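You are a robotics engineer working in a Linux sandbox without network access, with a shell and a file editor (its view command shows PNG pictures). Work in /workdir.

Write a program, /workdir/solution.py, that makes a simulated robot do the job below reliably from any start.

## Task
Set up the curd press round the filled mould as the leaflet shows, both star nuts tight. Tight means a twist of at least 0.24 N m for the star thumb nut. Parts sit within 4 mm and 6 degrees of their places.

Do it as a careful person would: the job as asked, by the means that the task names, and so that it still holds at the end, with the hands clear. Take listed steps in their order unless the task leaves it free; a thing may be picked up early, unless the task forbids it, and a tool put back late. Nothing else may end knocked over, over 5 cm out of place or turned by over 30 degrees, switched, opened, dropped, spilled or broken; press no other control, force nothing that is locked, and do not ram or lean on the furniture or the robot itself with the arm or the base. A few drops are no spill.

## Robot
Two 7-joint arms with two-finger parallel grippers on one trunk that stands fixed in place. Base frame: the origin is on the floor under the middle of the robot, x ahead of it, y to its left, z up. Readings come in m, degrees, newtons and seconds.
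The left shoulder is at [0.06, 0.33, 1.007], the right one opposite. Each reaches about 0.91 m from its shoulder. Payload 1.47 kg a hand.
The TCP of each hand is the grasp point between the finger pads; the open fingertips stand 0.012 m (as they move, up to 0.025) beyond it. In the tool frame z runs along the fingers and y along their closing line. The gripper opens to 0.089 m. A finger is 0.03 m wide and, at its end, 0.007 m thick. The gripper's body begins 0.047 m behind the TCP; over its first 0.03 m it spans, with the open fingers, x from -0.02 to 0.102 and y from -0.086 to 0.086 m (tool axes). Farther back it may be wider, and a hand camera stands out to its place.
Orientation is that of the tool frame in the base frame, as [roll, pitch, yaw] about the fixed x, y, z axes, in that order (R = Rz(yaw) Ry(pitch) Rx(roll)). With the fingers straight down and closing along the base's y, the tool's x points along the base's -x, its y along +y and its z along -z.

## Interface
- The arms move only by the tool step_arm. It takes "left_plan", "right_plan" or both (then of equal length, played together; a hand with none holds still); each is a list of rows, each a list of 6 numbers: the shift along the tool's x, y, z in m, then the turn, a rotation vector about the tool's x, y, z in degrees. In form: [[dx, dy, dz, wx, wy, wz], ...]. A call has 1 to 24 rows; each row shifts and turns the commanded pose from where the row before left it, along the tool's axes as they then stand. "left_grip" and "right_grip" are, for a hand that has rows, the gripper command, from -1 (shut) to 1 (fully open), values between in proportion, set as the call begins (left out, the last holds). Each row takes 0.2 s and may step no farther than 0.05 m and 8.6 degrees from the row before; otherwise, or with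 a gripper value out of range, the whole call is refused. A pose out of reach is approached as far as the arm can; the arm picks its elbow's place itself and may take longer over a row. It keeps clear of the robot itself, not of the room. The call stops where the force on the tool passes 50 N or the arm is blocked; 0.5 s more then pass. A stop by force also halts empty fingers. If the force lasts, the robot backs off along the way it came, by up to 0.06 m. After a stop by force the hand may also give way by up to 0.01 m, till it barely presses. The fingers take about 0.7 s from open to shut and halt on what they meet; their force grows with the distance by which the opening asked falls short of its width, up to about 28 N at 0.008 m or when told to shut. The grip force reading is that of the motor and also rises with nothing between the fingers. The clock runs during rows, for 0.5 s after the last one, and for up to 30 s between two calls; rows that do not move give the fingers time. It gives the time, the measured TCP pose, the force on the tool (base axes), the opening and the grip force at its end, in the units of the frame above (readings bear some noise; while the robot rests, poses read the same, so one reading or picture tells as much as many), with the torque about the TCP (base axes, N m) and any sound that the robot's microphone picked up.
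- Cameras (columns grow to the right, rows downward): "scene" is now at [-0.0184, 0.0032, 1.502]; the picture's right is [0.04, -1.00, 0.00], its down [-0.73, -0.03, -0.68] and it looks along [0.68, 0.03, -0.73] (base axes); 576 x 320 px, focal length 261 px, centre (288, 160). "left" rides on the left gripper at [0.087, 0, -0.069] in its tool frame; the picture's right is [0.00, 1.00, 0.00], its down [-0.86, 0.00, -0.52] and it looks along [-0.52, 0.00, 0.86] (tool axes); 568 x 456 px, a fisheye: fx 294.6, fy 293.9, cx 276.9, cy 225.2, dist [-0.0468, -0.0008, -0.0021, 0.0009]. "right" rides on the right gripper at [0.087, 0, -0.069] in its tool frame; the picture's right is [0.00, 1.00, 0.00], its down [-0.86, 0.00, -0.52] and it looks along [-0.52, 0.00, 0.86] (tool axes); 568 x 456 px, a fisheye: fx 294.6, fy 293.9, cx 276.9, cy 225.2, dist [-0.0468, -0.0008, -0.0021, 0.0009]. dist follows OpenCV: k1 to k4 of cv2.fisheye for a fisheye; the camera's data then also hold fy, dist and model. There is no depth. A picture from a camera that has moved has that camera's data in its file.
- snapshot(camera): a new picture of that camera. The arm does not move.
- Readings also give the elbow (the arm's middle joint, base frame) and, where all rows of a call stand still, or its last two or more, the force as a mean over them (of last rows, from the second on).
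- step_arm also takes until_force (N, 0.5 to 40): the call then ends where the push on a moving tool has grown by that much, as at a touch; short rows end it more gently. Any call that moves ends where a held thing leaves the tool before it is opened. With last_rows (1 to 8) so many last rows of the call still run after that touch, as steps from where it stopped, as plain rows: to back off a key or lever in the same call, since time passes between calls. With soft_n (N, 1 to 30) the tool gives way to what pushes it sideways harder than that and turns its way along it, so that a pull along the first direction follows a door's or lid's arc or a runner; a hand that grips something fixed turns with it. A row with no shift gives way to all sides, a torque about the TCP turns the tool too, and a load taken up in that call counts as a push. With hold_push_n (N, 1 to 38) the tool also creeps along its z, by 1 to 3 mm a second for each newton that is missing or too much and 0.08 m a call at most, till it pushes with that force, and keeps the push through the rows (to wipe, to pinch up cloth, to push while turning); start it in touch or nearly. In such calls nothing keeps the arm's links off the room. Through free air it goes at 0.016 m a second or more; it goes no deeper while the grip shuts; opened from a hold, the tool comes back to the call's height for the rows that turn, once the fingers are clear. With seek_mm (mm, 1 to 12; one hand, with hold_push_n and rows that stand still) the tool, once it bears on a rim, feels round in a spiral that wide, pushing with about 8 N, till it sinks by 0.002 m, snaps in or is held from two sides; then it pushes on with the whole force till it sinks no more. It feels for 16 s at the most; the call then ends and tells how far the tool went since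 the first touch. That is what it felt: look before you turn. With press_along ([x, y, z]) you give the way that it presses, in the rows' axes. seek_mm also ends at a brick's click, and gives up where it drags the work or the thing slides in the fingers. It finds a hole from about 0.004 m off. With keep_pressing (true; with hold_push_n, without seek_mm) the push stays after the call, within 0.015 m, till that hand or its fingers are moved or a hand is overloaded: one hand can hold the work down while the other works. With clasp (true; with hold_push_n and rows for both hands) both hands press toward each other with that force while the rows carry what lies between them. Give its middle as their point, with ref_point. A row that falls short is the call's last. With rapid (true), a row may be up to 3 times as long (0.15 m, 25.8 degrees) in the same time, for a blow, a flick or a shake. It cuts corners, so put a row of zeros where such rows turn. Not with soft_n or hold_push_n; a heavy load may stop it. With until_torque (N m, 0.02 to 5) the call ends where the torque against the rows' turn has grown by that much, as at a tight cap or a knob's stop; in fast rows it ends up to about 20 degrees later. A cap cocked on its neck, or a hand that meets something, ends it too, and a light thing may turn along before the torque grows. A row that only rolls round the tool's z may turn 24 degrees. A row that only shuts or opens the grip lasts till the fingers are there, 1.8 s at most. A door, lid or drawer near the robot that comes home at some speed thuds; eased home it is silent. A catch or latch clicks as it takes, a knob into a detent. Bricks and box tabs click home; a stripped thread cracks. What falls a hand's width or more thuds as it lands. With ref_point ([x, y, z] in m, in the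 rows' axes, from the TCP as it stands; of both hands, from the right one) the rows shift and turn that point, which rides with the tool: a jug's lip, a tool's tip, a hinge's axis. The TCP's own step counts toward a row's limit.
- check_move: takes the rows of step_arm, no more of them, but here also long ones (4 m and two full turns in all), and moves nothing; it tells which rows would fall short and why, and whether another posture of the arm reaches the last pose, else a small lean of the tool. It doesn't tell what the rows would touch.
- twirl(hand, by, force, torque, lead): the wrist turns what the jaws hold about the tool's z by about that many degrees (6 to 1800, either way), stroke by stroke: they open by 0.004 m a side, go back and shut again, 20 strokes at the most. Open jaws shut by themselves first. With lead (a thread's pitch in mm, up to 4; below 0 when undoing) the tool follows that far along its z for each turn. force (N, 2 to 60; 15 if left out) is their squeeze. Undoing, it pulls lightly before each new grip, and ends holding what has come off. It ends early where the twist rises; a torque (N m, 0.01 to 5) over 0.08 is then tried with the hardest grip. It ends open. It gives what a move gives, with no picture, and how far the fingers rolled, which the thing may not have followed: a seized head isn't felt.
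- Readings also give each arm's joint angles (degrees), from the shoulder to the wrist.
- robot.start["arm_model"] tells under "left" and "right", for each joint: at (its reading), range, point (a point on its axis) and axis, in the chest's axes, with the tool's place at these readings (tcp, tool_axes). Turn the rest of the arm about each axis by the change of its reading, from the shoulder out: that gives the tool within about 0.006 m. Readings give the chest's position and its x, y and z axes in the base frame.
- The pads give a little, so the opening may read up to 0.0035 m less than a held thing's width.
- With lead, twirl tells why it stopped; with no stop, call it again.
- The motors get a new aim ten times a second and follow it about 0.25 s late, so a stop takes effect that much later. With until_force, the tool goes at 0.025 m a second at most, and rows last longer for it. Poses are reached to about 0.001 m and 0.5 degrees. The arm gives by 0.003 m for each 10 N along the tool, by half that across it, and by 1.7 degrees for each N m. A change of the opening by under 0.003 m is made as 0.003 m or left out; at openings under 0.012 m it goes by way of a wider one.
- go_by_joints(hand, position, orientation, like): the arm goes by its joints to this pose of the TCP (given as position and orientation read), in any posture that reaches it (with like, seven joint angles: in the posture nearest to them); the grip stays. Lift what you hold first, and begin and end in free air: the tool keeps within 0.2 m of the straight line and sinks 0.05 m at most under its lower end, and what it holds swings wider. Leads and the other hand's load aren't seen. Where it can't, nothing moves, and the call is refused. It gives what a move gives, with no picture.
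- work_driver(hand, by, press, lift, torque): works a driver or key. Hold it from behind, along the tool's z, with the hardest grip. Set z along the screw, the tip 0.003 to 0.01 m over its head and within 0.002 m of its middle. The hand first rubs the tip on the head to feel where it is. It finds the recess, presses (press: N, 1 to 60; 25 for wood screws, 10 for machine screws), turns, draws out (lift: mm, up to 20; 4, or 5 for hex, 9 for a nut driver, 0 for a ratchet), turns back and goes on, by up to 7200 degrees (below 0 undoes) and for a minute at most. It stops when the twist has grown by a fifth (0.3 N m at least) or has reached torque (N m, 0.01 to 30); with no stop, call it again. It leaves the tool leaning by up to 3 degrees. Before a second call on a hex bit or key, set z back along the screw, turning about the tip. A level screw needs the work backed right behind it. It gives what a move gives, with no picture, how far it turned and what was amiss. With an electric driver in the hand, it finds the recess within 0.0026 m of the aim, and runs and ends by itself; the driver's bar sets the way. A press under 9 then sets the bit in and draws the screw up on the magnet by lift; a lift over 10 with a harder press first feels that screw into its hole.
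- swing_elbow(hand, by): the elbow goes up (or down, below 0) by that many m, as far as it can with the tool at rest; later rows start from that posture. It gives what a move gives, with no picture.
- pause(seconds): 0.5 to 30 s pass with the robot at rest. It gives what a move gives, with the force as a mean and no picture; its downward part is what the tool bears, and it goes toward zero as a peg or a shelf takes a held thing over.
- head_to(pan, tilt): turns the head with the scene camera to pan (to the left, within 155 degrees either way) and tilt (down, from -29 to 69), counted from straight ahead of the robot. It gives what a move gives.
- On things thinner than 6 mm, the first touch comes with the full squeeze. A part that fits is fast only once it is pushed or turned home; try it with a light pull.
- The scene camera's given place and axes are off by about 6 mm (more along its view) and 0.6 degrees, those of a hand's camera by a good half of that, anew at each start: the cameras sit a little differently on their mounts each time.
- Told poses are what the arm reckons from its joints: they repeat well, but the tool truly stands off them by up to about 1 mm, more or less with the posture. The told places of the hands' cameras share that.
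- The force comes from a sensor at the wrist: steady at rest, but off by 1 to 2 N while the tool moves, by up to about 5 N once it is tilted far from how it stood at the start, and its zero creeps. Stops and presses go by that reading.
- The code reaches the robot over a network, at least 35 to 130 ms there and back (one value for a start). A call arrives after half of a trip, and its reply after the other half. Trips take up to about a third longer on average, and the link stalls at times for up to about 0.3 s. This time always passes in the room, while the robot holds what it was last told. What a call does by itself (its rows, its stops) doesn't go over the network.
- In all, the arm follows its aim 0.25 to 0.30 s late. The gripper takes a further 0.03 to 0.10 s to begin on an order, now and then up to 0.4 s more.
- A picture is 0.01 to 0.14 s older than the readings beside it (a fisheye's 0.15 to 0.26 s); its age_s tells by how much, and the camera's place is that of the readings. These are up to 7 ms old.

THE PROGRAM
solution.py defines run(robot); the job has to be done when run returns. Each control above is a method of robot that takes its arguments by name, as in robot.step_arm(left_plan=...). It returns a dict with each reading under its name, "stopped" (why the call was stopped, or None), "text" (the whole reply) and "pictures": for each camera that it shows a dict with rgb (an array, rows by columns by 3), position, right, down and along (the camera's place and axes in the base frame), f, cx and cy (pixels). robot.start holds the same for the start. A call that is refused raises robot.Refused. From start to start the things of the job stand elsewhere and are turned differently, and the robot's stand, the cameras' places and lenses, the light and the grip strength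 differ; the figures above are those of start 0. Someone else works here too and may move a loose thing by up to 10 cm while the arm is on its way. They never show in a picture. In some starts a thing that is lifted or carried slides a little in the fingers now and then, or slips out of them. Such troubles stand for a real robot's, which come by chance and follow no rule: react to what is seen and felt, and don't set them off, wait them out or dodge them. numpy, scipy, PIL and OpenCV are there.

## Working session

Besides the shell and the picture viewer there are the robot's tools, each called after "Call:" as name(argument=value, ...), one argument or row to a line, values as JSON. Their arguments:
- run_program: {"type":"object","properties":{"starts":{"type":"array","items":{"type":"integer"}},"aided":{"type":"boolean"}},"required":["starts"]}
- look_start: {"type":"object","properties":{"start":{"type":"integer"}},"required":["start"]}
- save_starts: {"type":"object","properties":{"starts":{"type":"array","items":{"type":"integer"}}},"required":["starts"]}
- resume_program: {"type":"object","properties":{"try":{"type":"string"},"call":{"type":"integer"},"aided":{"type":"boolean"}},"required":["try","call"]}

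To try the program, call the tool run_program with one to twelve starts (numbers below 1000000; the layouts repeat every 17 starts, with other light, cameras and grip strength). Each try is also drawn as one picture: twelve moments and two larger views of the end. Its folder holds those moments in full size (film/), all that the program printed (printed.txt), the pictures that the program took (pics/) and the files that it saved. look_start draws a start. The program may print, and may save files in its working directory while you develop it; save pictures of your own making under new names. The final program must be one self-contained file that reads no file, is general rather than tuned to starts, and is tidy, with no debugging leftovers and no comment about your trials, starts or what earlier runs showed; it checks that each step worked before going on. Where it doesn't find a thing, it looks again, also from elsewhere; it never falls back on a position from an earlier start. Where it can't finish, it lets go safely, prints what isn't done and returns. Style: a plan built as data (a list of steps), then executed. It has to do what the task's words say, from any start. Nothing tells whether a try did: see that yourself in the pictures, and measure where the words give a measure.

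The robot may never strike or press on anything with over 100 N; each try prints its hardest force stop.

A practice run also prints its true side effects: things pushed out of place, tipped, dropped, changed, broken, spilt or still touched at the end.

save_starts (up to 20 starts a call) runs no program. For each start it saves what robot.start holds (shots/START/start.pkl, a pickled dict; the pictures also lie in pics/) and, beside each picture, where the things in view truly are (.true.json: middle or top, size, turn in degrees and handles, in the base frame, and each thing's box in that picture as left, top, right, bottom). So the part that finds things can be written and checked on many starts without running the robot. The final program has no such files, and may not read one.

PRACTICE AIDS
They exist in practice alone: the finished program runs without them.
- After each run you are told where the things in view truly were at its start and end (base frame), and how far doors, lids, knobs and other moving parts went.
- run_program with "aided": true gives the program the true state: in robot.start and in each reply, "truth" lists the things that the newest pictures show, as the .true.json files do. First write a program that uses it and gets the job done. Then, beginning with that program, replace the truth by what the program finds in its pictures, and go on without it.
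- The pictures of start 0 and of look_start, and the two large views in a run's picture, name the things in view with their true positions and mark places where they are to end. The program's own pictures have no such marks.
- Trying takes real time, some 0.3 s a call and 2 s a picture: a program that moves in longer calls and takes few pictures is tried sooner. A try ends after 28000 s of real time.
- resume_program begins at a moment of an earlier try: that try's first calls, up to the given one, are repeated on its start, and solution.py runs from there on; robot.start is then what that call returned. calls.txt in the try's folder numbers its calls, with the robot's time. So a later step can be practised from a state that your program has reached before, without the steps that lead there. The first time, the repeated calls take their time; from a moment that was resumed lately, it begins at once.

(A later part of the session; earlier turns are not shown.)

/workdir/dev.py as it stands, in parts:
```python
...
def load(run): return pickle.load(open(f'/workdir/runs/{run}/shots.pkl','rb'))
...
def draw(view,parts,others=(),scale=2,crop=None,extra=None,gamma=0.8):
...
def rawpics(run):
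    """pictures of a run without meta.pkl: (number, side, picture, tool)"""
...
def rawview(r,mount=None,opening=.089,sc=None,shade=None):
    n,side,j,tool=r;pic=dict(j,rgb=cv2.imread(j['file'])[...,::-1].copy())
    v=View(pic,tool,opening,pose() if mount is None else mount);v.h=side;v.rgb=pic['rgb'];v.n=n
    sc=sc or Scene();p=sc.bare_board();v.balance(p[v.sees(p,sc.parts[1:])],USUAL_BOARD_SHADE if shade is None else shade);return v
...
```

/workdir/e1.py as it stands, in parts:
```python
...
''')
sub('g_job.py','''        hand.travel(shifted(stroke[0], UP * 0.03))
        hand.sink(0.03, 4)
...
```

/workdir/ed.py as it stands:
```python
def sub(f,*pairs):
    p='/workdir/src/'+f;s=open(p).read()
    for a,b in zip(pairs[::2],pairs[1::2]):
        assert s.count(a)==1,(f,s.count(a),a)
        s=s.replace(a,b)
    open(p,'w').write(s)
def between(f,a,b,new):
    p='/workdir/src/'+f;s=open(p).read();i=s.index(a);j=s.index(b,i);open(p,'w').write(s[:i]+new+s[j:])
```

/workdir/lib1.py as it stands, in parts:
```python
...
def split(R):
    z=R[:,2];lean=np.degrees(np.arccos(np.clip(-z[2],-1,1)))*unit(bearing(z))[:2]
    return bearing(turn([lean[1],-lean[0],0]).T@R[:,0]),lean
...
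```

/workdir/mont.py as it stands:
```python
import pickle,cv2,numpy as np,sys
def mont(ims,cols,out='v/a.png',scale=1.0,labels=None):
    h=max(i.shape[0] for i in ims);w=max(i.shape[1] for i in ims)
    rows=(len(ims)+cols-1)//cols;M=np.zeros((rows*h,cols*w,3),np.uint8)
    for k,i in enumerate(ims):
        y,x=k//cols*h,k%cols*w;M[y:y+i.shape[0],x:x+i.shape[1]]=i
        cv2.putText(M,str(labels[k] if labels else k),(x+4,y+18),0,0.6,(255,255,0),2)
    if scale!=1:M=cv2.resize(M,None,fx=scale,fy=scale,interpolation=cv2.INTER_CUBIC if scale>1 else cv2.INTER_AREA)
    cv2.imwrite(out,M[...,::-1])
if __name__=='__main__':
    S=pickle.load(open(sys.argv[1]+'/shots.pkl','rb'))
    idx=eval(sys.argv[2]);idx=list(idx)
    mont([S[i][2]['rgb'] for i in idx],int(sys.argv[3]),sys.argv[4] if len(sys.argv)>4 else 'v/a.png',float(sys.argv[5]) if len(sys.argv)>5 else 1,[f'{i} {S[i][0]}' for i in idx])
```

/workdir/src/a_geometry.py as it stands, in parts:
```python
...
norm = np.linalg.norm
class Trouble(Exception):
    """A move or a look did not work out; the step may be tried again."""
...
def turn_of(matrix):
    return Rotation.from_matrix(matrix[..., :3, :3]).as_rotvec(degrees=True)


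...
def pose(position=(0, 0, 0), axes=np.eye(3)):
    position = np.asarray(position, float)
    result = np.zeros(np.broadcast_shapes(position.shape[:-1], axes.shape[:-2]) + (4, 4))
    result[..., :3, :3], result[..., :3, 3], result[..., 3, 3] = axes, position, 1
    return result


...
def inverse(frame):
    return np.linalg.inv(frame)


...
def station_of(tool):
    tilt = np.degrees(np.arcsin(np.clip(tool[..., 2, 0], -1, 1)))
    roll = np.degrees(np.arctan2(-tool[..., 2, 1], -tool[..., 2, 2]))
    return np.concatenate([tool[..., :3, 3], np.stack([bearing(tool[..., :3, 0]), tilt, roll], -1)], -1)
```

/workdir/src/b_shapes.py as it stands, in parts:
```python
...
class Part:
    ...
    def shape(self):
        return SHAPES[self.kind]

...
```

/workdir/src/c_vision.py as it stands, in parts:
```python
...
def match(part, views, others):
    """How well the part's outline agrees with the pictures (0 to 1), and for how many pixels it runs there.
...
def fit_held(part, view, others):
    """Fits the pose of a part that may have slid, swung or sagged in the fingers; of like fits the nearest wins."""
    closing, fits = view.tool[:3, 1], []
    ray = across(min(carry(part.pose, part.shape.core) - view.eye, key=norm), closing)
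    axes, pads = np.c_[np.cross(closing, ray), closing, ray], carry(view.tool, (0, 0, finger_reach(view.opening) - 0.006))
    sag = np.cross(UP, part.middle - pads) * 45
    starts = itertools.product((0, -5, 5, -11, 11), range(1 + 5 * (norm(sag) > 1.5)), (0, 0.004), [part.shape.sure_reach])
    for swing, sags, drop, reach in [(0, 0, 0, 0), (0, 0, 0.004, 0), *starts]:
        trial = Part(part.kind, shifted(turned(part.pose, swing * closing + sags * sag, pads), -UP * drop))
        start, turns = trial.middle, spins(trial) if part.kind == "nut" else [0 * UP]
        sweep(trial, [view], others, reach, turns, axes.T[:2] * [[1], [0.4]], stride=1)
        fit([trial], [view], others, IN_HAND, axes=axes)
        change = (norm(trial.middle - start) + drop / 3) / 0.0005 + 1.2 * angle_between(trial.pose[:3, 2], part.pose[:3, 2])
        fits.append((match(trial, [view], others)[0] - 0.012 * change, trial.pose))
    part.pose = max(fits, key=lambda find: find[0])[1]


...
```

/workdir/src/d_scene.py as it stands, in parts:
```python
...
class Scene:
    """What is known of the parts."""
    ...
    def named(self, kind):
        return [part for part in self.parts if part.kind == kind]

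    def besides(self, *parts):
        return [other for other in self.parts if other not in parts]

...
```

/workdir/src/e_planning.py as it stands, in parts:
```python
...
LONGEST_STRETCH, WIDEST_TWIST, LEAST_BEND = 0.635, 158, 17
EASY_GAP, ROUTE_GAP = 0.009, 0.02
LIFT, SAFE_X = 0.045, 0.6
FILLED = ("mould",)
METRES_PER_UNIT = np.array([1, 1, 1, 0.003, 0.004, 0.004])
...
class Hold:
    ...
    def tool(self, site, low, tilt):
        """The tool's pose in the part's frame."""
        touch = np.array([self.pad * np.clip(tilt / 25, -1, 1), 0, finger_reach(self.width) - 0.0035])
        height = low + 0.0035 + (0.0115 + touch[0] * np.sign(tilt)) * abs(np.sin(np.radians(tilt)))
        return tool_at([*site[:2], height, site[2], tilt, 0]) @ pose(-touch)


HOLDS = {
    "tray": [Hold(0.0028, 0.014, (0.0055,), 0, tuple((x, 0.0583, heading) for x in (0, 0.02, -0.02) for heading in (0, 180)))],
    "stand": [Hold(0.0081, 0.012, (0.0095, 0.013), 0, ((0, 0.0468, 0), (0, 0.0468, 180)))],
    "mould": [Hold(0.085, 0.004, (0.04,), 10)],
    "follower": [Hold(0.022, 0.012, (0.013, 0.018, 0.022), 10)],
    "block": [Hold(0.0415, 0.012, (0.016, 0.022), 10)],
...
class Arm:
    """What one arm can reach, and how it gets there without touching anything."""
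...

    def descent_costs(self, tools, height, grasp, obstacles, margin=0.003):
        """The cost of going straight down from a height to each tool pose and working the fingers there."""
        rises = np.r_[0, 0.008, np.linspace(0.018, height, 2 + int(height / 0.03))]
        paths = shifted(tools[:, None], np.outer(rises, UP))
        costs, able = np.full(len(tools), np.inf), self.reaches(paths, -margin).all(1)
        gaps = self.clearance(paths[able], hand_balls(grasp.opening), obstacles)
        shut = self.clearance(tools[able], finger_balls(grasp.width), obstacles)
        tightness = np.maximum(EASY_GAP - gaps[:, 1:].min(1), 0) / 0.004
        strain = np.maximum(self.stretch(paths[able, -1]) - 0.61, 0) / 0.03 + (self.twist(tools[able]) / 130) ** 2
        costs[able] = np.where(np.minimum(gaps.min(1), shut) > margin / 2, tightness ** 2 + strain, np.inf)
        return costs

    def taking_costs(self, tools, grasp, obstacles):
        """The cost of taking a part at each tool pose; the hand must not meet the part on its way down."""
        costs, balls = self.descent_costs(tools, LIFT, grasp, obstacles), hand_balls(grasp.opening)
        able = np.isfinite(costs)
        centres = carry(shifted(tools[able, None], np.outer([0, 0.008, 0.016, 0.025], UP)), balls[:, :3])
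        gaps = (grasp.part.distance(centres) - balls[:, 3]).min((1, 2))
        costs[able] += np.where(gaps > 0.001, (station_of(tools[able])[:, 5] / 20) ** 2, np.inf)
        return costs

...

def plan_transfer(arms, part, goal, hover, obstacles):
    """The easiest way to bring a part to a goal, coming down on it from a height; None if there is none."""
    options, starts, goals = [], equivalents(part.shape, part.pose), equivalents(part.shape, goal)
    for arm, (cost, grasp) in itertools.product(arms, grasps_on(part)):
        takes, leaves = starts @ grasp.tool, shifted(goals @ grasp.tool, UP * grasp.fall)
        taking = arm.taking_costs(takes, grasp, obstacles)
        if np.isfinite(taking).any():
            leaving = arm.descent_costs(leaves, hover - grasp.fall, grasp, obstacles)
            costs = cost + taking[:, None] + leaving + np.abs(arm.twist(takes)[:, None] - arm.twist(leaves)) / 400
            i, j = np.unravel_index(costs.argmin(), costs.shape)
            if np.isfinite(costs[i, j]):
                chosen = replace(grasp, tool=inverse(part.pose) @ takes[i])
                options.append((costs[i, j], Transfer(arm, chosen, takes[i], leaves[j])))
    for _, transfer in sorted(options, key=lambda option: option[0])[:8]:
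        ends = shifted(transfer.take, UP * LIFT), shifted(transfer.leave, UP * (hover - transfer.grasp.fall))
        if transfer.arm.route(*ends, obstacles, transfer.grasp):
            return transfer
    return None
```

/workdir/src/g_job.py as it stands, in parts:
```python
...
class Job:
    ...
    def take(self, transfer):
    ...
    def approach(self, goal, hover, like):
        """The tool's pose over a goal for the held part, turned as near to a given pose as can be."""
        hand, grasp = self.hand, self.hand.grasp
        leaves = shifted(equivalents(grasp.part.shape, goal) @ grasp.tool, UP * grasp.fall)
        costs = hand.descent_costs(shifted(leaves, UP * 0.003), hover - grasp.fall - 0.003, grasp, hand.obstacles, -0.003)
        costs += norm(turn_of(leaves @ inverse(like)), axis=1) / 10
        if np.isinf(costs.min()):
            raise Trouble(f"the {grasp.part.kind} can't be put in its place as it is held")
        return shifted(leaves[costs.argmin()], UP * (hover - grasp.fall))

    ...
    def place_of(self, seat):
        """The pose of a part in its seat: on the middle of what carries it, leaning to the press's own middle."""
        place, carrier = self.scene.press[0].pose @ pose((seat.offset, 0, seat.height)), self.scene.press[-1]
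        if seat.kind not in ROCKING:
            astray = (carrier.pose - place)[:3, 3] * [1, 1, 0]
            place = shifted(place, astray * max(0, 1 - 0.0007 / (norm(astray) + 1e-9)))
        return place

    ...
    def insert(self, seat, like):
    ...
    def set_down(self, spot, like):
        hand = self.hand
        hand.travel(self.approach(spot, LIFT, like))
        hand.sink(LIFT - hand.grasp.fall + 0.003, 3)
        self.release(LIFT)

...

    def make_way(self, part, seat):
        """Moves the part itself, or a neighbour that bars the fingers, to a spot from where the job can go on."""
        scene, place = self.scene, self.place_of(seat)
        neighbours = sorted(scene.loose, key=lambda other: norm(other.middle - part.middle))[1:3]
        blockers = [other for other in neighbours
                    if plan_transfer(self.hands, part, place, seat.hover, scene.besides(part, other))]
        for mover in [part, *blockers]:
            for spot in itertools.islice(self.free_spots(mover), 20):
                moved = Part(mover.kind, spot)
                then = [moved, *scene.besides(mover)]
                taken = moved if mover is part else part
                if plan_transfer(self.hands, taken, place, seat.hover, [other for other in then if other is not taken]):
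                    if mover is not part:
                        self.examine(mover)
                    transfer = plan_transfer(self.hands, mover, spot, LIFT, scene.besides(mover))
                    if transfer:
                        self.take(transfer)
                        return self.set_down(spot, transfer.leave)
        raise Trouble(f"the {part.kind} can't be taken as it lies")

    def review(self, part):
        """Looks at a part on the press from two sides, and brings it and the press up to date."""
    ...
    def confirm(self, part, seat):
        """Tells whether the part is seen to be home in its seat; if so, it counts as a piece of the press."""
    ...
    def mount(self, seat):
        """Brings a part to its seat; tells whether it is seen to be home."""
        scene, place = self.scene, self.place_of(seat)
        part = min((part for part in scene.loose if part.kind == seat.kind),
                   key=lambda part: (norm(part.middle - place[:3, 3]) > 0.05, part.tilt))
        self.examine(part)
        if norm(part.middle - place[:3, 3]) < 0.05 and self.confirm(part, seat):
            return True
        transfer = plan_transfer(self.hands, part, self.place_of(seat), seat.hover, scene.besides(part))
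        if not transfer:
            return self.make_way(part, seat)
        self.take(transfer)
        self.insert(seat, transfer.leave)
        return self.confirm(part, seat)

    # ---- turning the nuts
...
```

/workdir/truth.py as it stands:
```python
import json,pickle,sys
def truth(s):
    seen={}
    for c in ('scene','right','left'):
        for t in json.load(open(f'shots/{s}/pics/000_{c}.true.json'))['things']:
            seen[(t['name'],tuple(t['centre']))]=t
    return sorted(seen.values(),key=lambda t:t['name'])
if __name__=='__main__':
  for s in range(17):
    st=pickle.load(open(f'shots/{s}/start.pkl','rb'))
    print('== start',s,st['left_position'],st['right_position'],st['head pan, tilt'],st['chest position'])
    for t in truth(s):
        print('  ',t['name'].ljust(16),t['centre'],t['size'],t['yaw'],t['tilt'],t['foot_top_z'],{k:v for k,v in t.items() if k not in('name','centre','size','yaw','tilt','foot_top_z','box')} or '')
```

```bash
cd /workdir && python3 - <<'E'
from ed import *
sub('e_planning.py',
'''EASY_GAP, ROUTE_GAP = 0.009, 0.02
''','''EASY_GAP, ROUTE_GAP = 0.009, 0.02
MARGIN = 0.003
''',
'grasp, obstacles, margin=0.003):','grasp, obstacles, margin=MARGIN):',
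'def taking_costs(self, tools, grasp, obstacles):','def taking_costs(self, tools, grasp, obstacles, margin):',
'self.descent_costs(tools, LIFT, grasp, obstacles), hand_balls','self.descent_costs(tools, LIFT, grasp, obstacles, margin), hand_balls',
'def plan_transfer(arms, part, goal, hover, obstacles):','def plan_transfer(arms, part, goal, hover, obstacles, margin=MARGIN):',
'arm.taking_costs(takes, grasp, obstacles)','arm.taking_costs(takes, grasp, obstacles, margin)')
sub('g_job.py',
'''    def make_way(self, part, seat):
        """Moves the part itself, or a neighbour that bars the fingers, to a spot from where the job can go on."""
''','''    def make_way(self, part, seat, margin):
        """Moves the part, or a neighbour that bars the fingers, to a spot from where the job can go on; tells if it did."""
''',
'spot, LIFT, scene.besides(mover))','spot, LIFT, scene.besides(mover), margin)',
'''                        return self.set_down(spot, transfer.leave)
        raise Trouble(f"the {part.kind} can't be taken as it lies")
''','''                        self.set_down(spot, transfer.leave)
                        return True
        return False
''',
'''        transfer = plan_transfer(self.hands, part, self.place_of(seat), seat.hover, scene.besides(part))
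        if not transfer:
            return self.make_way(part, seat)
        self.take(transfer)
        self.insert(seat, transfer.leave)
        return self.confirm(part, seat)
''','''        for margin in (MARGIN, -MARGIN / 2):
            transfer = plan_transfer(self.hands, part, self.place_of(seat), seat.hover, scene.besides(part), margin)
            if transfer:
                self.take(transfer)
                self.insert(seat, transfer.leave)
                return self.confirm(part, seat)
            if self.make_way(part, seat, margin):
                return False
        raise Trouble(f"the {part.kind} can't be taken as it lies")
''',
'grasp, hand.obstacles, -0.003)','grasp, hand.obstacles, -MARGIN)')
E
cat > q.py <<'E'
from dev import *
sc=Scene();sc.parts=[Part(*p) for p in pickle.load(open('v/s114b.pkl','rb'))]
part=sc.parts[-1];arms=[Arm(s,sc) for s in('left','right')];base=sc.parts[1]
for m in(.003,-.0015):
  for off in(.1,-.1):
    t=plan_transfer(arms,part,base.pose@pose((off,0,.153)),.045,sc.besides(part),m)
    print(m,off,t and (t.arm.side,station_of(t.take),station_of(t.leave),t.grasp.fall))
R=rawpics('025_start114')
T={int(l.split()[0]):l.split()[1] for l in open('runs/025_start114/calls.txt')}
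for r in R[8:75]: print(r[0],r[1][0],station_of(r[3]).round(3))
E
OMP_NUM_THREADS=1 python3 q.py
```

```text
0.003 0.1 ('right', array([  0.5635,  -0.424 ,   0.7819,  90.7832, -32.9914,   0.    ]), array([ 0.6171,  0.0167,  0.9404, 63.4416, 60.    , -0.    ]), 0.017)
0.003 -0.1 ('right', array([  0.5635,  -0.424 ,   0.7819,  90.7832, -32.9914,   0.    ]), array([ 0.5877, -0.1771,  0.9404, 43.4416, 60.    , -0.    ]), 0.017)
-0.0015 0.1 ('right', array([  0.5638,  -0.4435,   0.7773, -89.2168, -17.0086,  -0.    ]), array([ 0.6098,  0.0366,  0.9378,  3.4416, 70.    , -0.    ]), 0.0)
-0.0015 -0.1 ('right', array([  0.5638,  -0.4435,   0.7773, -89.2168, -17.0086,  -0.    ]), array([ 0.587 , -0.1589,  0.9378, -6.5584, 70.    , -0.    ]), 0.0)
49 l [  0.591   0.229   0.888 -10.854  19.844   0.073]
53 l [  0.503   0.213   0.876 -41.328  20.036   0.214]
58 l [ 0.514  0.275  0.877 18.987 19.956 -0.147]
65 l [  0.549   0.226   0.837 -90.23    0.023   0.164]
73 l [  0.549   0.227   0.836 -90.23    0.003  -0.153]
79 l [  0.558  -0.052   0.848 -96.459   0.05    0.791]
84 l [  0.56   -0.052   0.848 -96.961   0.002   1.147]
95 l [  0.558  -0.019   0.919 -35.17   20.08   -0.088]
101 l [  0.668  -0.001   0.903 -35.531   5.     -0.215]
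108 l [ 0.71   0.381  0.851  4.03  19.754  0.156]
114 l [ 0.621  0.404  0.834 34.46  19.757 -0.09 ]
119 l [  0.626   0.343   0.834 -25.692  19.91   -0.019]
126 l [  0.731   0.343   0.852   3.093   9.731 -11.902]
132 l [  0.732   0.344   0.851   3.094   9.704 -11.937]
137 l [  0.588  -0.094   0.858 -35.927  10.493  -0.525]
149 l [  0.551  -0.013   0.894 -35.23   19.868  -0.013]
155 l [  0.618  -0.061   0.895 -35.354   5.113   0.03 ]
160 l [  0.696   0.15    0.884 -16.006  19.902  -0.291]
164 l [  0.663   0.245   0.866 -15.855  19.943  -0.061]
171 l [  0.603   0.144   0.866 -45.841  20.073  -0.073]
176 l [  0.718   0.144   0.862 -19.918   9.877  -0.137]
186 l [  0.719   0.144   0.862 -20.258   9.962   0.045]
191 l [  0.618  -0.062   0.886 -36.989   9.927   0.353]
204 l [  0.551  -0.014   0.926 -35.239  19.436   0.182]
208 l [  0.619  -0.062   0.927 -34.803   4.829   0.098]
220 r [ 0.695 -0.307  0.857  2.202 20.083  0.111]
225 r [  0.61   -0.341   0.838 -27.734  19.655   0.21 ]
230 r [ 0.607 -0.28   0.839 32.181 20.288  0.086]
236 r [ 0.718 -0.305  0.846  0.363  9.875 -0.228]
244 r [ 0.719 -0.304  0.845 -0.151  9.832 -0.25 ]
249 r [ 0.616 -0.064  0.919 22.943 11.187 -0.834]
260 r [ 0.594 -0.073  0.939 25.698 19.98  -0.215]
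266 r [ 0.578 -0.171  0.92  25.709 19.926 -0.281]
273 r [ 0.706 -0.392  0.852 -5.513 20.035  0.007]
278 r [ 0.623 -0.354  0.832 24.37  20.143 -0.089]
282 r [  0.618  -0.413   0.832 -35.416  20.28    0.067]
289 r [ 0.732 -0.395  0.848 -9.931 10.022  0.124]
298 r [  0.734  -0.394   0.846 -10.161   9.76   -0.132]
303 r [ 0.616 -0.062  0.929 22.925 10.039 -0.373]
310 r [ 0.613 -0.061  0.935 23.623 10.031 -1.476]
322 r [ 0.607 -0.06   0.936 23.16  12.39  -1.119]
325 r [ 0.611 -0.062  0.936 23.316 13.243 -1.583]
338 r [ 0.61  -0.067  0.937 23.665 13.803 -0.855]
344 r [ 0.612 -0.063  0.936 23.375 13.374 -1.669]
371 r [ 0.592 -0.491  1.048 25.16  19.484  0.073]
374 r [ 0.612 -0.321  1.027 25.223 19.797 -0.107]
377 r [ 0.591 -0.151  1.057 25.245 19.782 -0.127]
380 r [ 0.671 -0.161  1.018 25.41  14.668 -0.33 ]
385 l [ 0.594  0.431  1.049 25.161 19.234 -0.077]
388 l [ 0.614  0.262  1.03  25.199 19.198 -0.093]
391 l [ 0.594  0.093  1.06  25.215 19.16  -0.127]
394 l [ 0.674  0.103  1.019 25.249 14.509 -0.126]
401 r [ 0.651 -0.38   0.86  -4.624 19.562  0.042]
405 r [ 0.615 -0.322  0.839 25.566 19.597 -0.29 ]
411 r [  0.606  -0.433   0.839 -34.446  19.702  -0.147]
417 r [ 0.674 -0.382  0.845 -9.81   9.914 -0.122]
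427 r [  0.677  -0.383   0.848 -10.047   9.863  -0.104]
432 r [ 0.615 -0.061  0.931 23.259 10.412 -0.441]
445 r [ 0.593 -0.074  0.945 25.719 19.678  0.013]
450 r [ 0.579 -0.172  0.925 25.792 19.825 -0.093]
455 r [ 0.615 -0.309  0.917  9.809 19.964 -0.093]
460 r [ 0.673 -0.155  0.912  9.808  4.899 -0.186]
465 r [ 0.572 -0.214  0.917 39.764 19.89  -0.328]
470 r [ 0.638 -0.227  0.846  0.032  9.911 -0.141]
477 r [ 0.639 -0.228  0.846  0.029  9.857 -0.115]
482 r [ 0.614 -0.086  0.989 83.462 10.881  0.016]
489 r [ 0.612 -0.086  0.988 83.45  10.36  -0.013]
```

```bash
cd /workdir && python3 - <<'E'
import glob,cv2
from mont import mont
N=[(149,'left'),(155,'left'),(204,'left'),(208,'left'),(260,'right'),(266,'right'),(303,'right'),(310,'right'),(322,'right'),(338,'right'),(344,'right'),(432,'right')]
mont([cv2.imread(f'runs/025_start114/pics/{n:03d}_{s}.png')[20:380,60:510,::-1] for n,s in N],4,'v/a.png',1,[n for n,s in N])
E
sed -n '290,345p' runs/025_start114/calls.txt | tr '\n' ';'
```

```text
290 463.4 s step_arm;291 464.2 s step_arm;292 465.1 s step_arm;293 468.2 s step_arm;294 469.4 s step_arm;295 486.6 s step_arm;296 488.3 s step_arm;297 489.8 s pause;298 490.6 s step_arm;299 491.7 s pause;300 491.8 s snapshot;301 493.2 s step_arm;302 494.1 s step_arm;303 494.9 s step_arm;304 495.7 s step_arm;305 496.8 s pause;306 496.9 s snapshot;307 498.2 s step_arm;308 499.0 s step_arm;309 499.8 s step_arm;310 500.6 s step_arm;311 503.9 s step_arm;312 505.0 s step_arm;313 522.3 s step_arm;314 524.0 s step_arm;315 525.5 s pause;316 526.4 s step_arm;317 527.8 s step_arm;318 530.4 s step_arm;319 533.4 s step_arm;320 537.4 s step_arm;321 538.4 s step_arm;322 541.4 s step_arm;323 542.5 s step_arm;324 545.1 s step_arm;325 545.9 s step_arm;326 548.7 s step_arm;327 549.6 s go_by_joints;328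 550.8 s step_arm;329 552.6 s step_arm;330 553.7 s pause;331 553.8 s snapshot;332 555.5 s step_arm;333 556.6 s pause;334 556.6 s snapshot;335 558.3 s step_arm;336 559.4 s pause;337 559.5 s snapshot;338 561.6 s step_arm;339 562.7 s pause;340 562.8 s snapshot;341 566.0 s step_arm;342 566.9 s step_arm;343 568.7 s step_arm;344 569.8 s pause;345 569.9 s snapshot;
```

View /workdir/v/a.png

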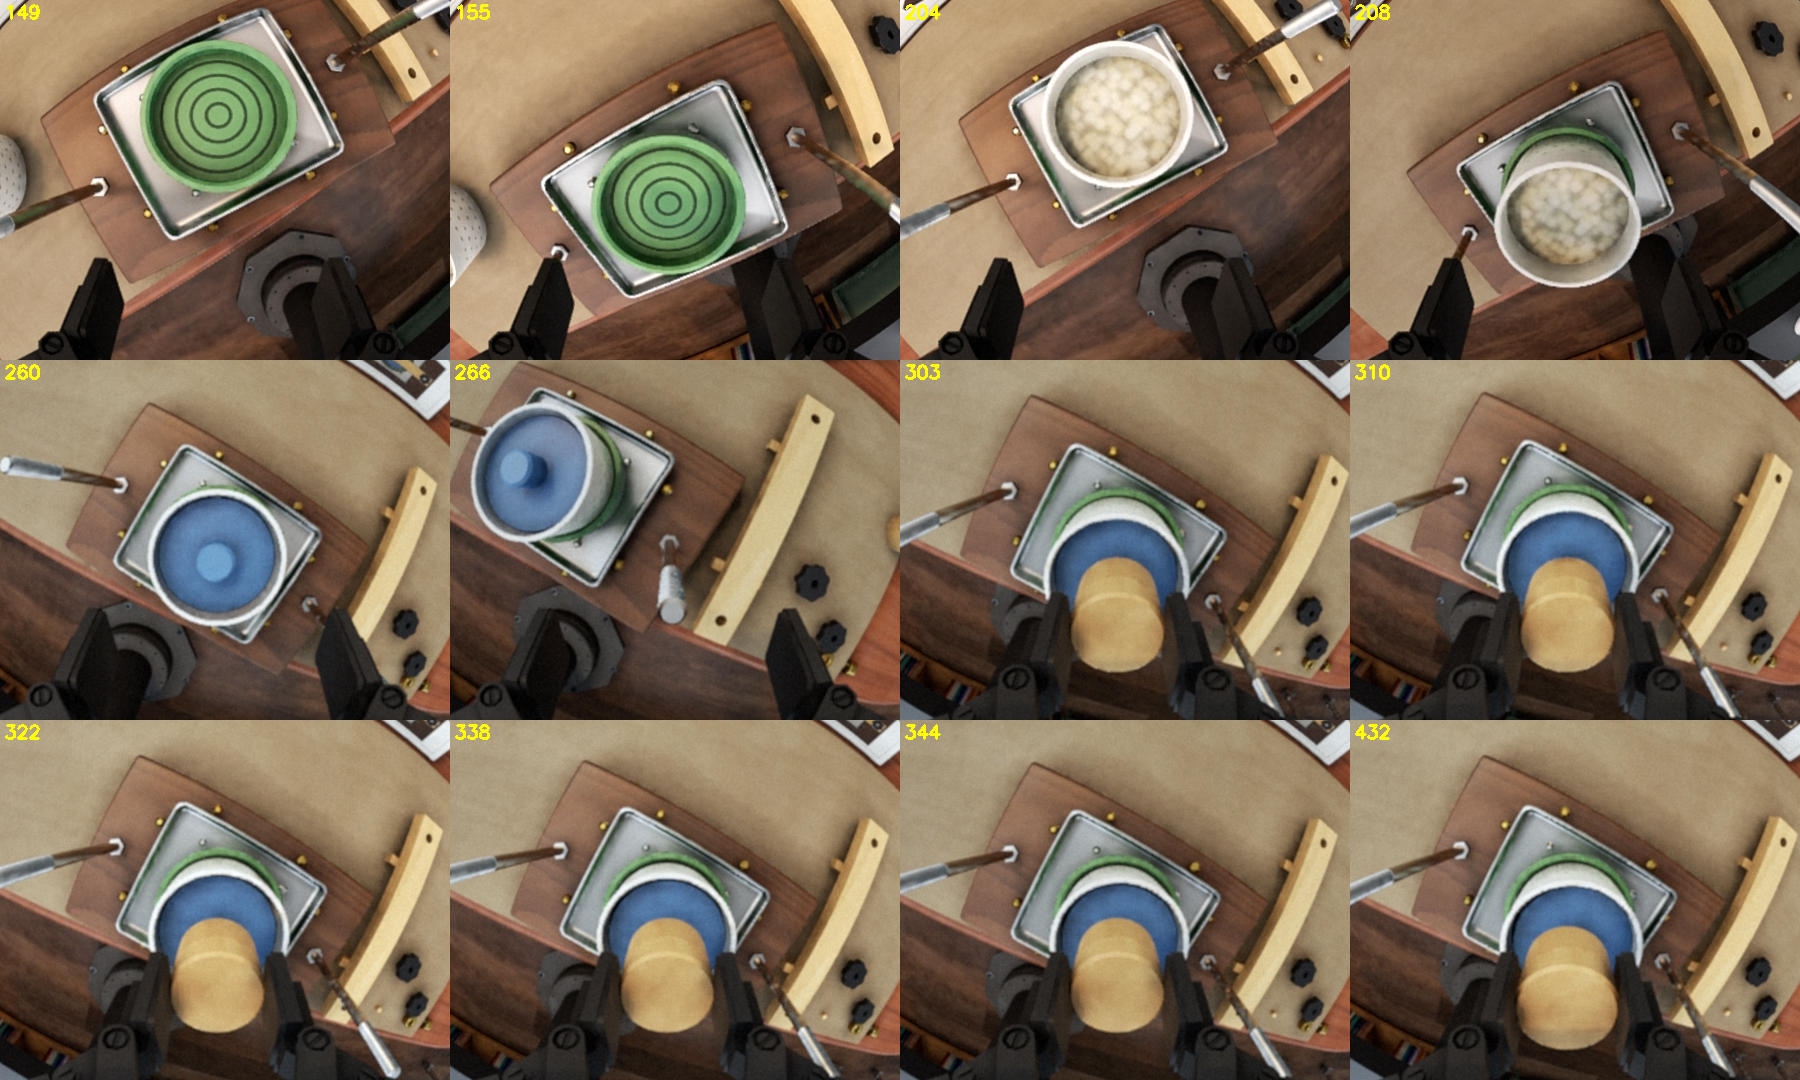

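```bash
cd /workdir && cat > q.py <<'E'
from dev import *
R={r[0]:r for r in rawpics('025_start114')}
P,M=pickle.load(open('v/s114.pkl','rb'))
sc=Scene();sc.parts=[Part(*p) for p in P]
base=sc.parts[1]
for k,h in(('tray',.028),('stand',.032),('mould',.0395),('follower',.083)):
    p=sc.named(k)[0];p.pose=base.pose@pose((0,0,h));p.seated=True
blk=sc.named('block')[0];ims=[]
g0=HOLDS['block'][0].tool((0,0,0),.016,10)
for n in (298,303,310,322,325,338,344,427,432):
    if n in(298,427): g=g0
    v=rawview(R[n],M['right'],.0415,sc);blk.pose=v.tool@inverse(g)
    fit_held(blk,v,sc.besides(blk));g=inverse(blk.pose)@v.tool
    print(n,((inverse(g)-inverse(g0))[:3,3]*1e3).round(1),turn_of(inverse(g)@g0).round(1),round(match(blk,[v],sc.parts)[0],2),blk.pose[:3,3],round(blk.tilt,1))
    ims.append(draw(v,[blk],sc.parts,3,((277,290),75)))
mont(ims,5)
E
OMP_NUM_THREADS=1 python3 q.py
```

```text
298 [0.1 0.  0.2] [ 0.  -0.2  0. ] 0.24 [ 0.7348 -0.394   0.8043] 0.5
303 [ 1.2 -0.4  6.2] [ 0.1 -2.1  0. ] 0.41 [ 0.6187 -0.0609  0.8815] 2.1
310 [-0.7 -0.4  9.8] [-0.3 -3.4 -0.1] 0.49 [ 0.6143 -0.0616  0.8839] 3.8
322 [-1.6 -0.4 12.9] [ 0.3 -0.5  0.1] 0.67 [ 0.61   -0.0594  0.8818] 2.1
325 [-2.3 -0.5 13. ] [ 0.6 -1.3  0.1] 0.66 [ 0.6145 -0.0612  0.8814] 2.2
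338 [-2.5 -0.7 13.2] [ 0.9 -1.4  0.2] 0.65 [ 0.6137 -0.0655  0.8816] 2.4
344 [-2.5 -0.7 13.3] [ 0.9 -1.2  0.2] 0.66 [ 0.6152 -0.0625  0.8812] 2.3
427 [-0.4 -0.2  0.2] [ 0.5 -0.7  0.1] 0.59 [ 0.677  -0.3826  0.8056] 0.9
432 [ 0.  -0.2  1.3] [ 0.4 -1.7  0.1] 0.71 [ 0.616  -0.0611  0.8882] 1.3
```

View /workdir/v/a.png

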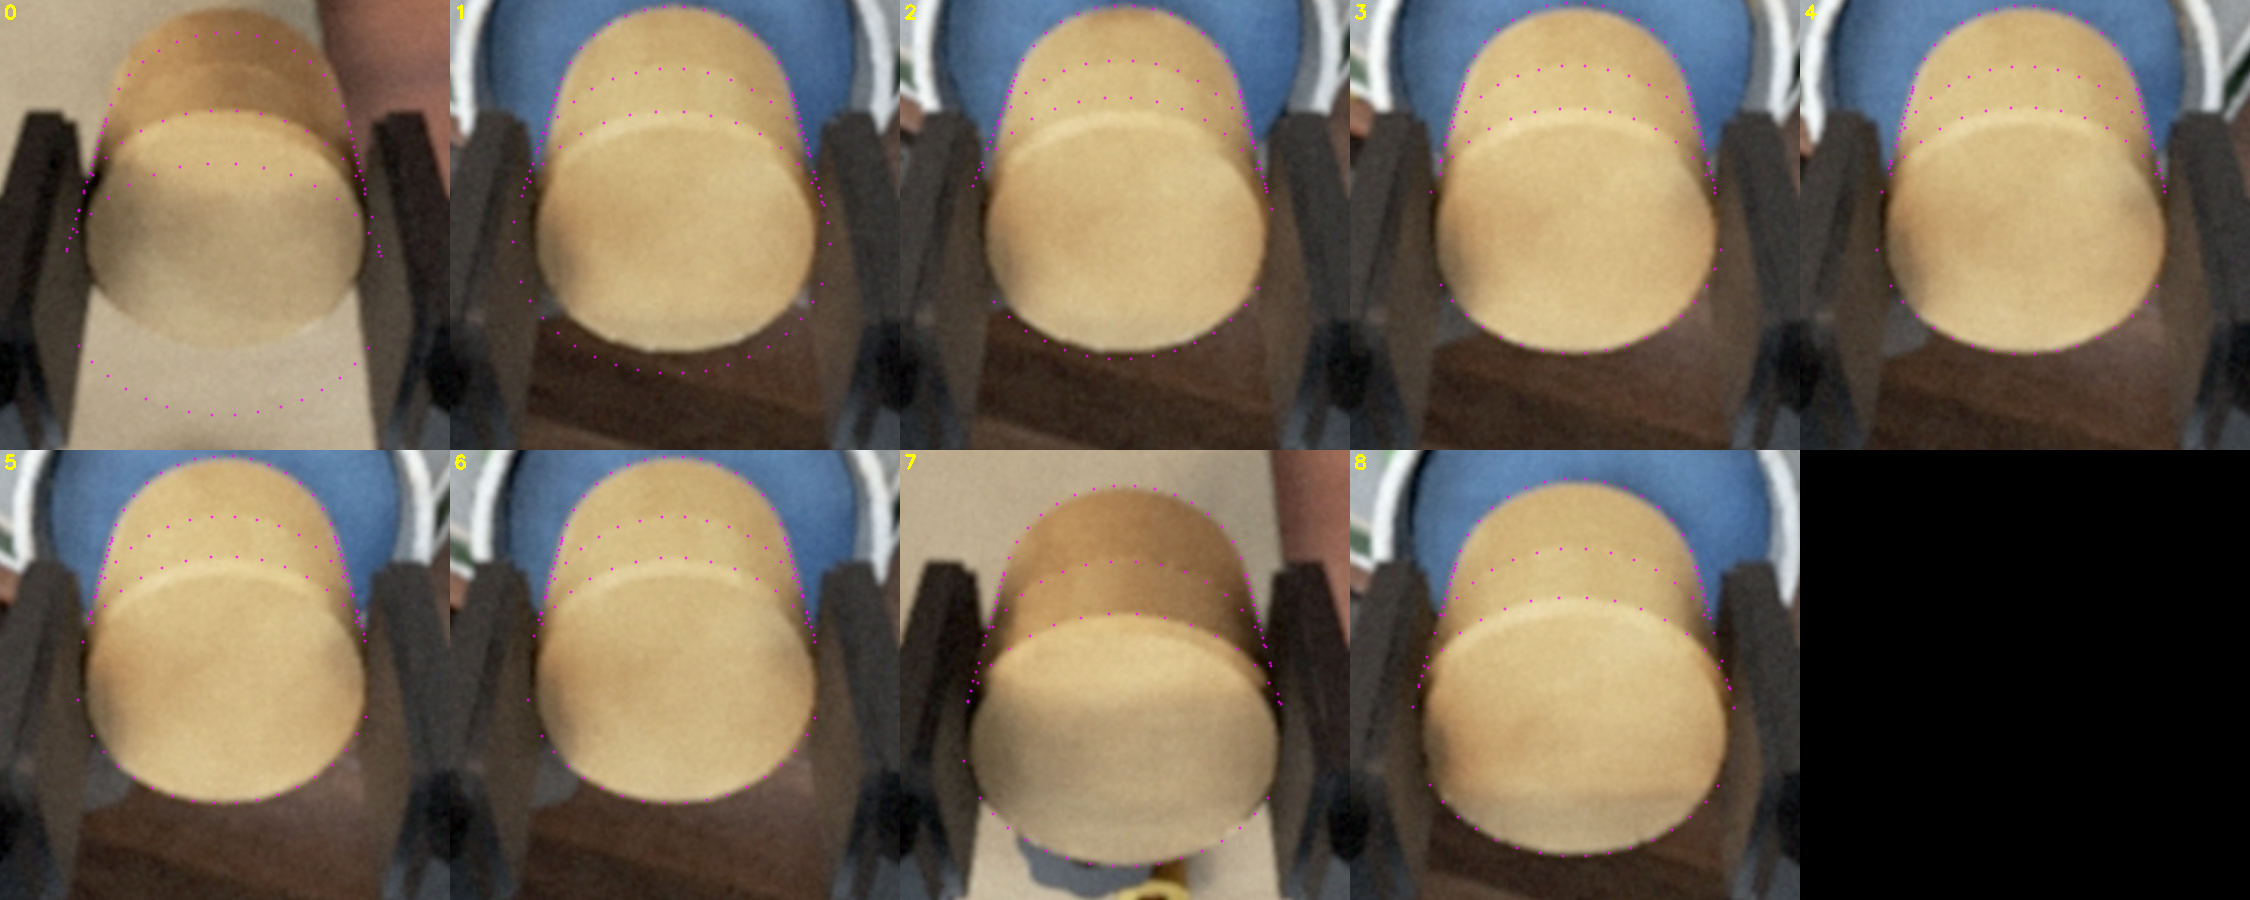

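```bash
cd /workdir && cat h.py; for d in runs/022_* runs/023_*; do grep -h " held " $d/log.txt | python3 -c "
import sys,re
for l in sys.stdin:
    d=[float(x) for x in re.search(r' d \[(.*?)\]',l).group(1).split()]
    t=re.search(r'true-est \[(.*?)\]',l) or re.search(r'\[\[(.*?)\]',l)
    e=[float(x) for x in t.group(1).replace('[','').split()] if t else [0,0,0]
    if max(map(abs,d))>3.2 or abs(e[2])>3.5: print('$d'[5:],re.sub(' +',' ',l.strip())[:190])
"; done
```

```text
from dev import *
# chained in-hand evaluation
import collections
S=collections.defaultdict(list);verbose='-v' in sys.argv;only=[a for a in sys.argv[1:] if a in SHAPES]
for run in [r.split('/')[-1] for a in sys.argv[1:] if a[0]=='0' for r in sorted(glob.glob(f'runs/{a}*'))]:
    g=None
    for m in meta(run):
        if m['held'] is None: g=None;continue
        sc=mscene(m);p=sc.parts[m['held']];v=mview(m)
        if only and p.kind not in only: continue
        if g is not None and m['caller']!='take': p.pose=v.tool@g
        p0=Part(p.kind,p.pose);t0=time.time();fit_held(p,v,sc.besides(p));g=inverse(v.tool)@p.pose;t=tmid(m,p)
        if not t: continue
        e=(t['centre']-p.middle)*1e3;S[p.kind].append(np.r_[e,t['tilt']-p.tilt])
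        if verbose: print(run,m['n'],m['caller'][:4],p.kind,'prior',((t['centre']-p0.middle)*1e3).round(1),f't{p0.tilt:.0f}','fit',e.round(1),f"t{p.tilt:.0f}/{t['tilt']} m{match(p,[v],sc.parts)[0]:.2f}")
for k,v in S.items(): print(k,len(v),'mean',np.mean(v,0).round(1),'sd',np.std(v,0).round(1),'max',np.abs(v).max(0).round(1))
022_start0 68 113.9 held tray [ 0.7308 -0.0012 0.8244] t0@-94 y90.4 [true-est [0.2 1.2 3.6] t1 y-90.0] w 0.0032 d [-1.4 0.1 3.8] [ 0.3 0.4 -0.3] m 0.73
022_start0 114 185.5 held stand [0.7392 0.3299 0.8154] t1@-157 [true-est [-0.2 0.1 2.6] t1] w 0.008 d [3.3 0.9 3.2] [0.2 0.7 0.1] m 0.75
022_start0 551 813.3 held nut [0.7334 0.0994 0.9699] t0@-133 [true-est [0.6 0.6 4.1] t0] w 0.0368 d [-3.1 0.5 2.3] [ 0.8 0.2 -1. ] m 0.62
022_start11 59 101.0 held tray [0.6035 0.1738 0.8093] t0@-78 y89.8 [true-est [0.5 1.2 2.7] t2 y-90.0] w 0.0033 d [-0.2 -0.3 4.7] [ 0. 0.5 -0.2] m 0.78
022_start11 255 383.5 held follower [ 0.7196 -0.3545 0.82 ] t1@-25 [true-est [ 0.4 -0.5 2. ] t0] w 0.0219 d [-1.5 -0.7 3.3] [ 0.7 -0.9 0.1] m 0.80
022_start2 62 97.0 held tray [0.6043 0.2242 0.81 ] t1@-180 y89.7 [true-est [-0.3 0.8 2. ] t1 y-90.0] w 0.0033 d [-1.5 0.4 3.5] [-0.8 -0.1 -0.2] m 0.85
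022_start7 61 103.5 held tray [0.605 0.2241 0.8103] t0@-121 y90.3 [true-est [0. 0.9 2.7] t1 y-90.0] w 0.0033 d [-1.9 0.2 3.5] [-0.1 0.2 -0.2] m 0.82
023_start18 66 98.2 held tray [0.6537 0.1249 0.8097] t0@-156 y90.2 [true-est [0.3 0.1 3.3] t1 y-89.0] w 0.0033 d [-1.8 0.1 3.7] [-0.5 0.2 -0.1] m 0.84
023_start18 127 198.0 held stand [0.6663 0.2711 0.8149] t2@-71 [true-est [ 0.7 -0.1 0.1] t2] w 0.0048 d [-6.3 -0.9 -0.3] [ 0.7 -1.1 0.4] m 0.87
023_start20 174 265.6 held mould [ 0.7175 -0.0439 0.857 ] t1@-142 [true-est [ 0.5 -0.1 1. ] t1] w 0.0844 d [-1.3 -0.3 3.4] [0.4 0.4 0.2] m 0.86
023_start21 523 762.3 held nut [ 0.5924 -0.4018 0.8114] t0@121 [true-est [ 0.6 -0.2 3.6] t0] w 0.0364 d [-2.8 0. 2.6] [ 0.1 0.4 -0.2] m 0.71
023_start25 62 95.0 held tray [0.5894 0.2477 0.8096] t0@-104 y91.9 [true-est [0.6 0.3 2.4] t2 y-88.0] w 0.0033 d [-1.9 -0.1 3.7] [-0.2 0.1 -0.2] m 0.82
023_start26 58 90.8 held tray [0.5748 0.1829 0.8095] t0@-57 y-1.3 [true-est [0.2 0.1 2.5] t2 y-1.0] w 0.003 d [-0.8 0.4 3.9] [ 0.2 -0.3 -0.2] m 0.80
023_start27 113 174.7 held stand [0.5645 0.1065 0.8177] t1@129 [true-est [0.5 0.5 0.3] t2] w 0.008 d [ 4. -1.2 0.8] [-1.1 0.2 -0.4] m 0.82
023_start27 503 734.7 held nut [ 0.5935 -0.3101 0.8114] t1@162 [true-est [0.5 0.1 3.6] t0] w 0.036 d [-3.1 0.1 2.2] [ 0. 0.4 -0. ] m 0.75
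023_start30 59 97.8 held tray [0.5817 0.3217 0.81 ] t1@180 y84.6 [true-est [-0.7 1.3 1. ] t2 y84.0] w 0.0032 d [-0.8 0.4 3.9] [-0.7 -0. -0.1] m 0.84
023_start32 60 95.7 held tray [0.6052 0.226 0.8097] t0@-115 y89.3 [true-est [-0.2 -2. 3.3] t1 y-90.0] w 0.0029 d [-0.3 -0.9 3.5] [ 0.1 -0.2 0.6] m 0.84Traceback (most recent call last):
  File "<string>", line 4, in <module>
    d=[float(x) for x in re.search(r' d \[(.*?)\]',l).group(1).split()]
                         ^^^^^^^^^^^^^^^^^^^^^^^^^^^^^^^^^^
AttributeError: 'NoneType' object has no attribute 'group'
Traceback (most recent call last):
  File "<string>", line 4, in <module>
    d=[float(x) for x in re.search(r' d \[(.*?)\]',l).group(1).split()]
                         ^^^^^^^^^^^^^^^^^^^^^^^^^^^^^^^^^^
AttributeError: 'NoneType' object has no attribute 'group'
Traceback (most recent call last):
  File "<string>", line 4, in <module>
    d=[float(x) for x in re.search(r' d \[(.*?)\]',l).group(1).split()]
                         ^^^^^^^^^^^^^^^^^^^^^^^^^^^^^^^^^^
AttributeError: 'NoneType' object has no attribute 'group'
Traceback (most recent call last):
  File "<string>", line 4, in <module>
    d=[float(x) for x in re.search(r' d \[(.*?)\]',l).group(1).split()]
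                         ^^^^^^^^^^^^^^^^^^^^^^^^^^^^^^^^^^
AttributeError: 'NoneType' object has no attribute 'group'
Traceback (most recent call last):
  File "<string>", line 4, in <module>
    d=[float(x) for x in re.search(r' d \[(.*?)\]',l).group(1).split()]
                         ^^^^^^^^^^^^^^^^^^^^^^^^^^^^^^^^^^
AttributeError: 'NoneType' object has no attribute 'group'
Traceback (most recent call last):
  File "<string>", line 4, in <module>
    d=[float(x) for x in re.search(r' d \[(.*?)\]',l).group(1).split()]
                         ^^^^^^^^^^^^^^^^^^^^^^^^^^^^^^^^^^
AttributeError: 'NoneType' object has no attribute 'group'
Traceback (most recent call last):
  File "<string>", line 4, in <module>
    d=[float(x) for x in re.search(r' d \[(.*?)\]',l).group(1).split()]
                         ^^^^^^^^^^^^^^^^^^^^^^^^^^^^^^^^^^
AttributeError: 'NoneType' object has no attribute 'group'
Traceback (most recent call last):
  File "<string>", line 4, in <module>
    d=[float(x) for x in re.search(r' d \[(.*?)\]',l).group(1).split()]
                         ^^^^^^^^^^^^^^^^^^^^^^^^^^^^^^^^^^
AttributeError: 'NoneType' object has no attribute 'group'
Traceback (most recent call last):
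  File "<string>", line 4, in <module>
    d=[float(x) for x in re.search(r' d \[(.*?)\]',l).group(1).split()]
                         ^^^^^^^^^^^^^^^^^^^^^^^^^^^^^^^^^^
AttributeError: 'NoneType' object has no attribute 'group'
Traceback (most recent call last):
  File "<string>", line 4, in <module>
    d=[float(x) for x in re.search(r' d \[(.*?)\]',l).group(1).split()]
                         ^^^^^^^^^^^^^^^^^^^^^^^^^^^^^^^^^^
AttributeError: 'NoneType' object has no attribute 'group'
Traceback (most recent call last):
  File "<string>", line 4, in <module>
    d=[float(x) for x in re.search(r' d \[(.*?)\]',l).group(1).split()]
                         ^^^^^^^^^^^^^^^^^^^^^^^^^^^^^^^^^^
AttributeError: 'NoneType' object has no attribute 'group'
Traceback (most recent call last):
  File "<string>", line 4, in <module>
    d=[float(x) for x in re.search(r' d \[(.*?)\]',l).group(1).split()]
                         ^^^^^^^^^^^^^^^^^^^^^^^^^^^^^^^^^^
AttributeError: 'NoneType' object has no attribute 'group'
Traceback (most recent call last):
  File "<string>", line 4, in <module>
    d=[float(x) for x in re.search(r' d \[(.*?)\]',l).group(1).split()]
                         ^^^^^^^^^^^^^^^^^^^^^^^^^^^^^^^^^^
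AttributeError: 'NoneType' object has no attribute 'group'
Traceback (most recent call last):
  File "<string>", line 4, in <module>
    d=[float(x) for x in re.search(r' d \[(.*?)\]',l).group(1).split()]
                         ^^^^^^^^^^^^^^^^^^^^^^^^^^^^^^^^^^
AttributeError: 'NoneType' object has no attribute 'group'
Traceback (most recent call last):
  File "<string>", line 4, in <module>
    d=[float(x) for x in re.search(r' d \[(.*?)\]',l).group(1).split()]
                         ^^^^^^^^^^^^^^^^^^^^^^^^^^^^^^^^^^
AttributeError: 'NoneType' object has no attribute 'group'
Traceback (most recent call last):
  File "<string>", line 4, in <module>
    d=[float(x) for x in re.search(r' d \[(.*?)\]',l).group(1).split()]
                         ^^^^^^^^^^^^^^^^^^^^^^^^^^^^^^^^^^
AttributeError: 'NoneType' object has no attribute 'group'
Traceback (most recent call last):
  File "<string>", line 4, in <module>
    d=[float(x) for x in re.search(r' d \[(.*?)\]',l).group(1).split()]
                         ^^^^^^^^^^^^^^^^^^^^^^^^^^^^^^^^^^
AttributeError: 'NoneType' object has no attribute 'group'
```

```bash
cd /workdir && export OMP_NUM_THREADS=1 && (python3 h.py 023_start1 023_start20 023_start21 023_start22 023_start26 > o1.txt 2>&1 &) ; sleep 3; python3 - <<'E'
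from ed import *
sub('c_vision.py',
'''    starts = itertools.product((0, -5, 5, -11, 11), range(1 + 5 * (norm(sag) > 1.5)), (0, 0.004), [part.shape.sure_reach])
    for swing, sags, drop, reach in [(0, 0, 0, 0), (0, 0, 0.004, 0), *starts]:
''','''    starts = itertools.product((0, -5, 5, -11, 11), range(1 + 5 * (norm(sag) > 1.5)), (0, 0.004), [part.shape.sure_reach])
    slides = itertools.product([0], [0], np.arange(0, 0.017, 0.004), (0, min(part.shape.sure_reach, 0.004)))
    for swing, sags, drop, reach in [*slides, *starts]:
''')
E
python3 q.py; python3 h.py 023_start1 023_start20 023_start21 023_start22 023_start26 > o2.txt 2>&1; cat o1.txt; echo; cat o2.txt
```

```text
298 [-3.4 -0.1 15.2] [ 0.1 -0.4  0. ] 0.45 [ 0.734  -0.3938  0.7889] 0.6
303 [-3.3 -0.4 15. ] [ 0.5 -0.3  0.1] 0.66 [ 0.6161 -0.0621  0.8721] 0.3
310 [-3.1 -0.4 14.7] [ 0.7 -0.4  0.1] 0.67 [ 0.6129 -0.0622  0.8787] 0.9
322 [-3.4 -0.6 14.4] [ 0.8 -1.3  0.1] 0.67 [ 0.6086 -0.0598  0.8799] 1.2
325 [-3.4 -0.6 14.3] [ 0.8 -1.3  0.1] 0.67 [ 0.6138 -0.0615  0.8799] 2.0
338 [-3.2 -0.7 14.2] [ 1.1 -1.3  0.2] 0.67 [ 0.6132 -0.0656  0.8804] 2.6
344 [-3.2 -0.7 14.1] [ 1.  -1.1  0.2] 0.65 [ 0.6148 -0.0627  0.8802] 2.3
427 [-0.4 -0.2  0.2] [ 0.5 -0.7  0.1] 0.59 [ 0.677  -0.3826  0.8056] 0.9
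432 [ 0.  -0.2  1.3] [ 0.4 -1.7  0.1] 0.71 [ 0.616  -0.0611  0.8882] 1.3
tray 13 mean [ 0.2 -0.6  1.2  0.4] sd [0.6 0.6 1.3 0.8] max [1.5 2.  3.3 1.6]
stand 13 mean [ 0.5 -0.4 -0.3  0.5] sd [0.4 0.7 0.4 0.7] max [1.1 1.9 1.3 1.9]
mould 10 mean [ 0.3 -0.5  0.4 -0.2] sd [0.4 0.4 0.9 0.2] max [1.  1.1 2.9 0.4]
follower 12 mean [ 0.2 -0.6  1.2  0. ] sd [0.6 0.6 0.9 1. ] max [1.2 1.7 2.8 1.6]
block 13 mean [ 0.3 -0.7  1.1  0.1] sd [0.7 0.5 1.3 0.7] max [1.1 1.4 3.4 1.5]
bar 13 mean [ 0.6 -0.6  0.2  0. ] sd [0.4 0.6 0.7 0.6] max [1.3 1.7 1.3 1.1]
collar 22 mean [ 0.1 -0.4 -0.9  0. ] sd [0.6 0.7 0.8 1.3] max [1.5 1.7 3.  4.1]
nut 24 mean [ 0.7 -0.5  1.4 -0.1] sd [0.8 0.7 1.6 0.8] max [2.2 1.8 3.6 1.4]

tray 13 mean [ 0.2 -0.6  1.2  0.4] sd [0.6 0.6 1.3 0.8] max [1.5 2.  3.3 1.6]
stand 13 mean [ 0.5 -0.4 -0.3  0.5] sd [0.4 0.7 0.4 0.7] max [1.1 1.9 1.3 1.9]
mould 10 mean [ 0.3 -0.5  0.4 -0.2] sd [0.4 0.4 0.9 0.2] max [1.  1.1 2.9 0.4]
follower 12 mean [ 0.2 -0.6  1.2  0. ] sd [0.6 0.6 0.9 1. ] max [1.2 1.7 2.8 1.6]
block 13 mean [ 0.3 -0.7  1.1  0.1] sd [0.7 0.5 1.3 0.7] max [1.1 1.4 3.4 1.5]
bar 13 mean [ 0.7 -0.6  0.2  0. ] sd [0.4 0.6 0.7 0.6] max [1.3 1.7 1.4 1.1]
collar 22 mean [ 0.1 -0.4 -0.9  0. ] sd [0.6 0.7 0.8 1.3] max [1.5 1.7 3.  4.1]
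nut 24 mean [ 0.7 -0.5  1.4 -0.1] sd [0.8 0.7 1.6 0.8] max [2.2 1.8 3.6 1.4]
```

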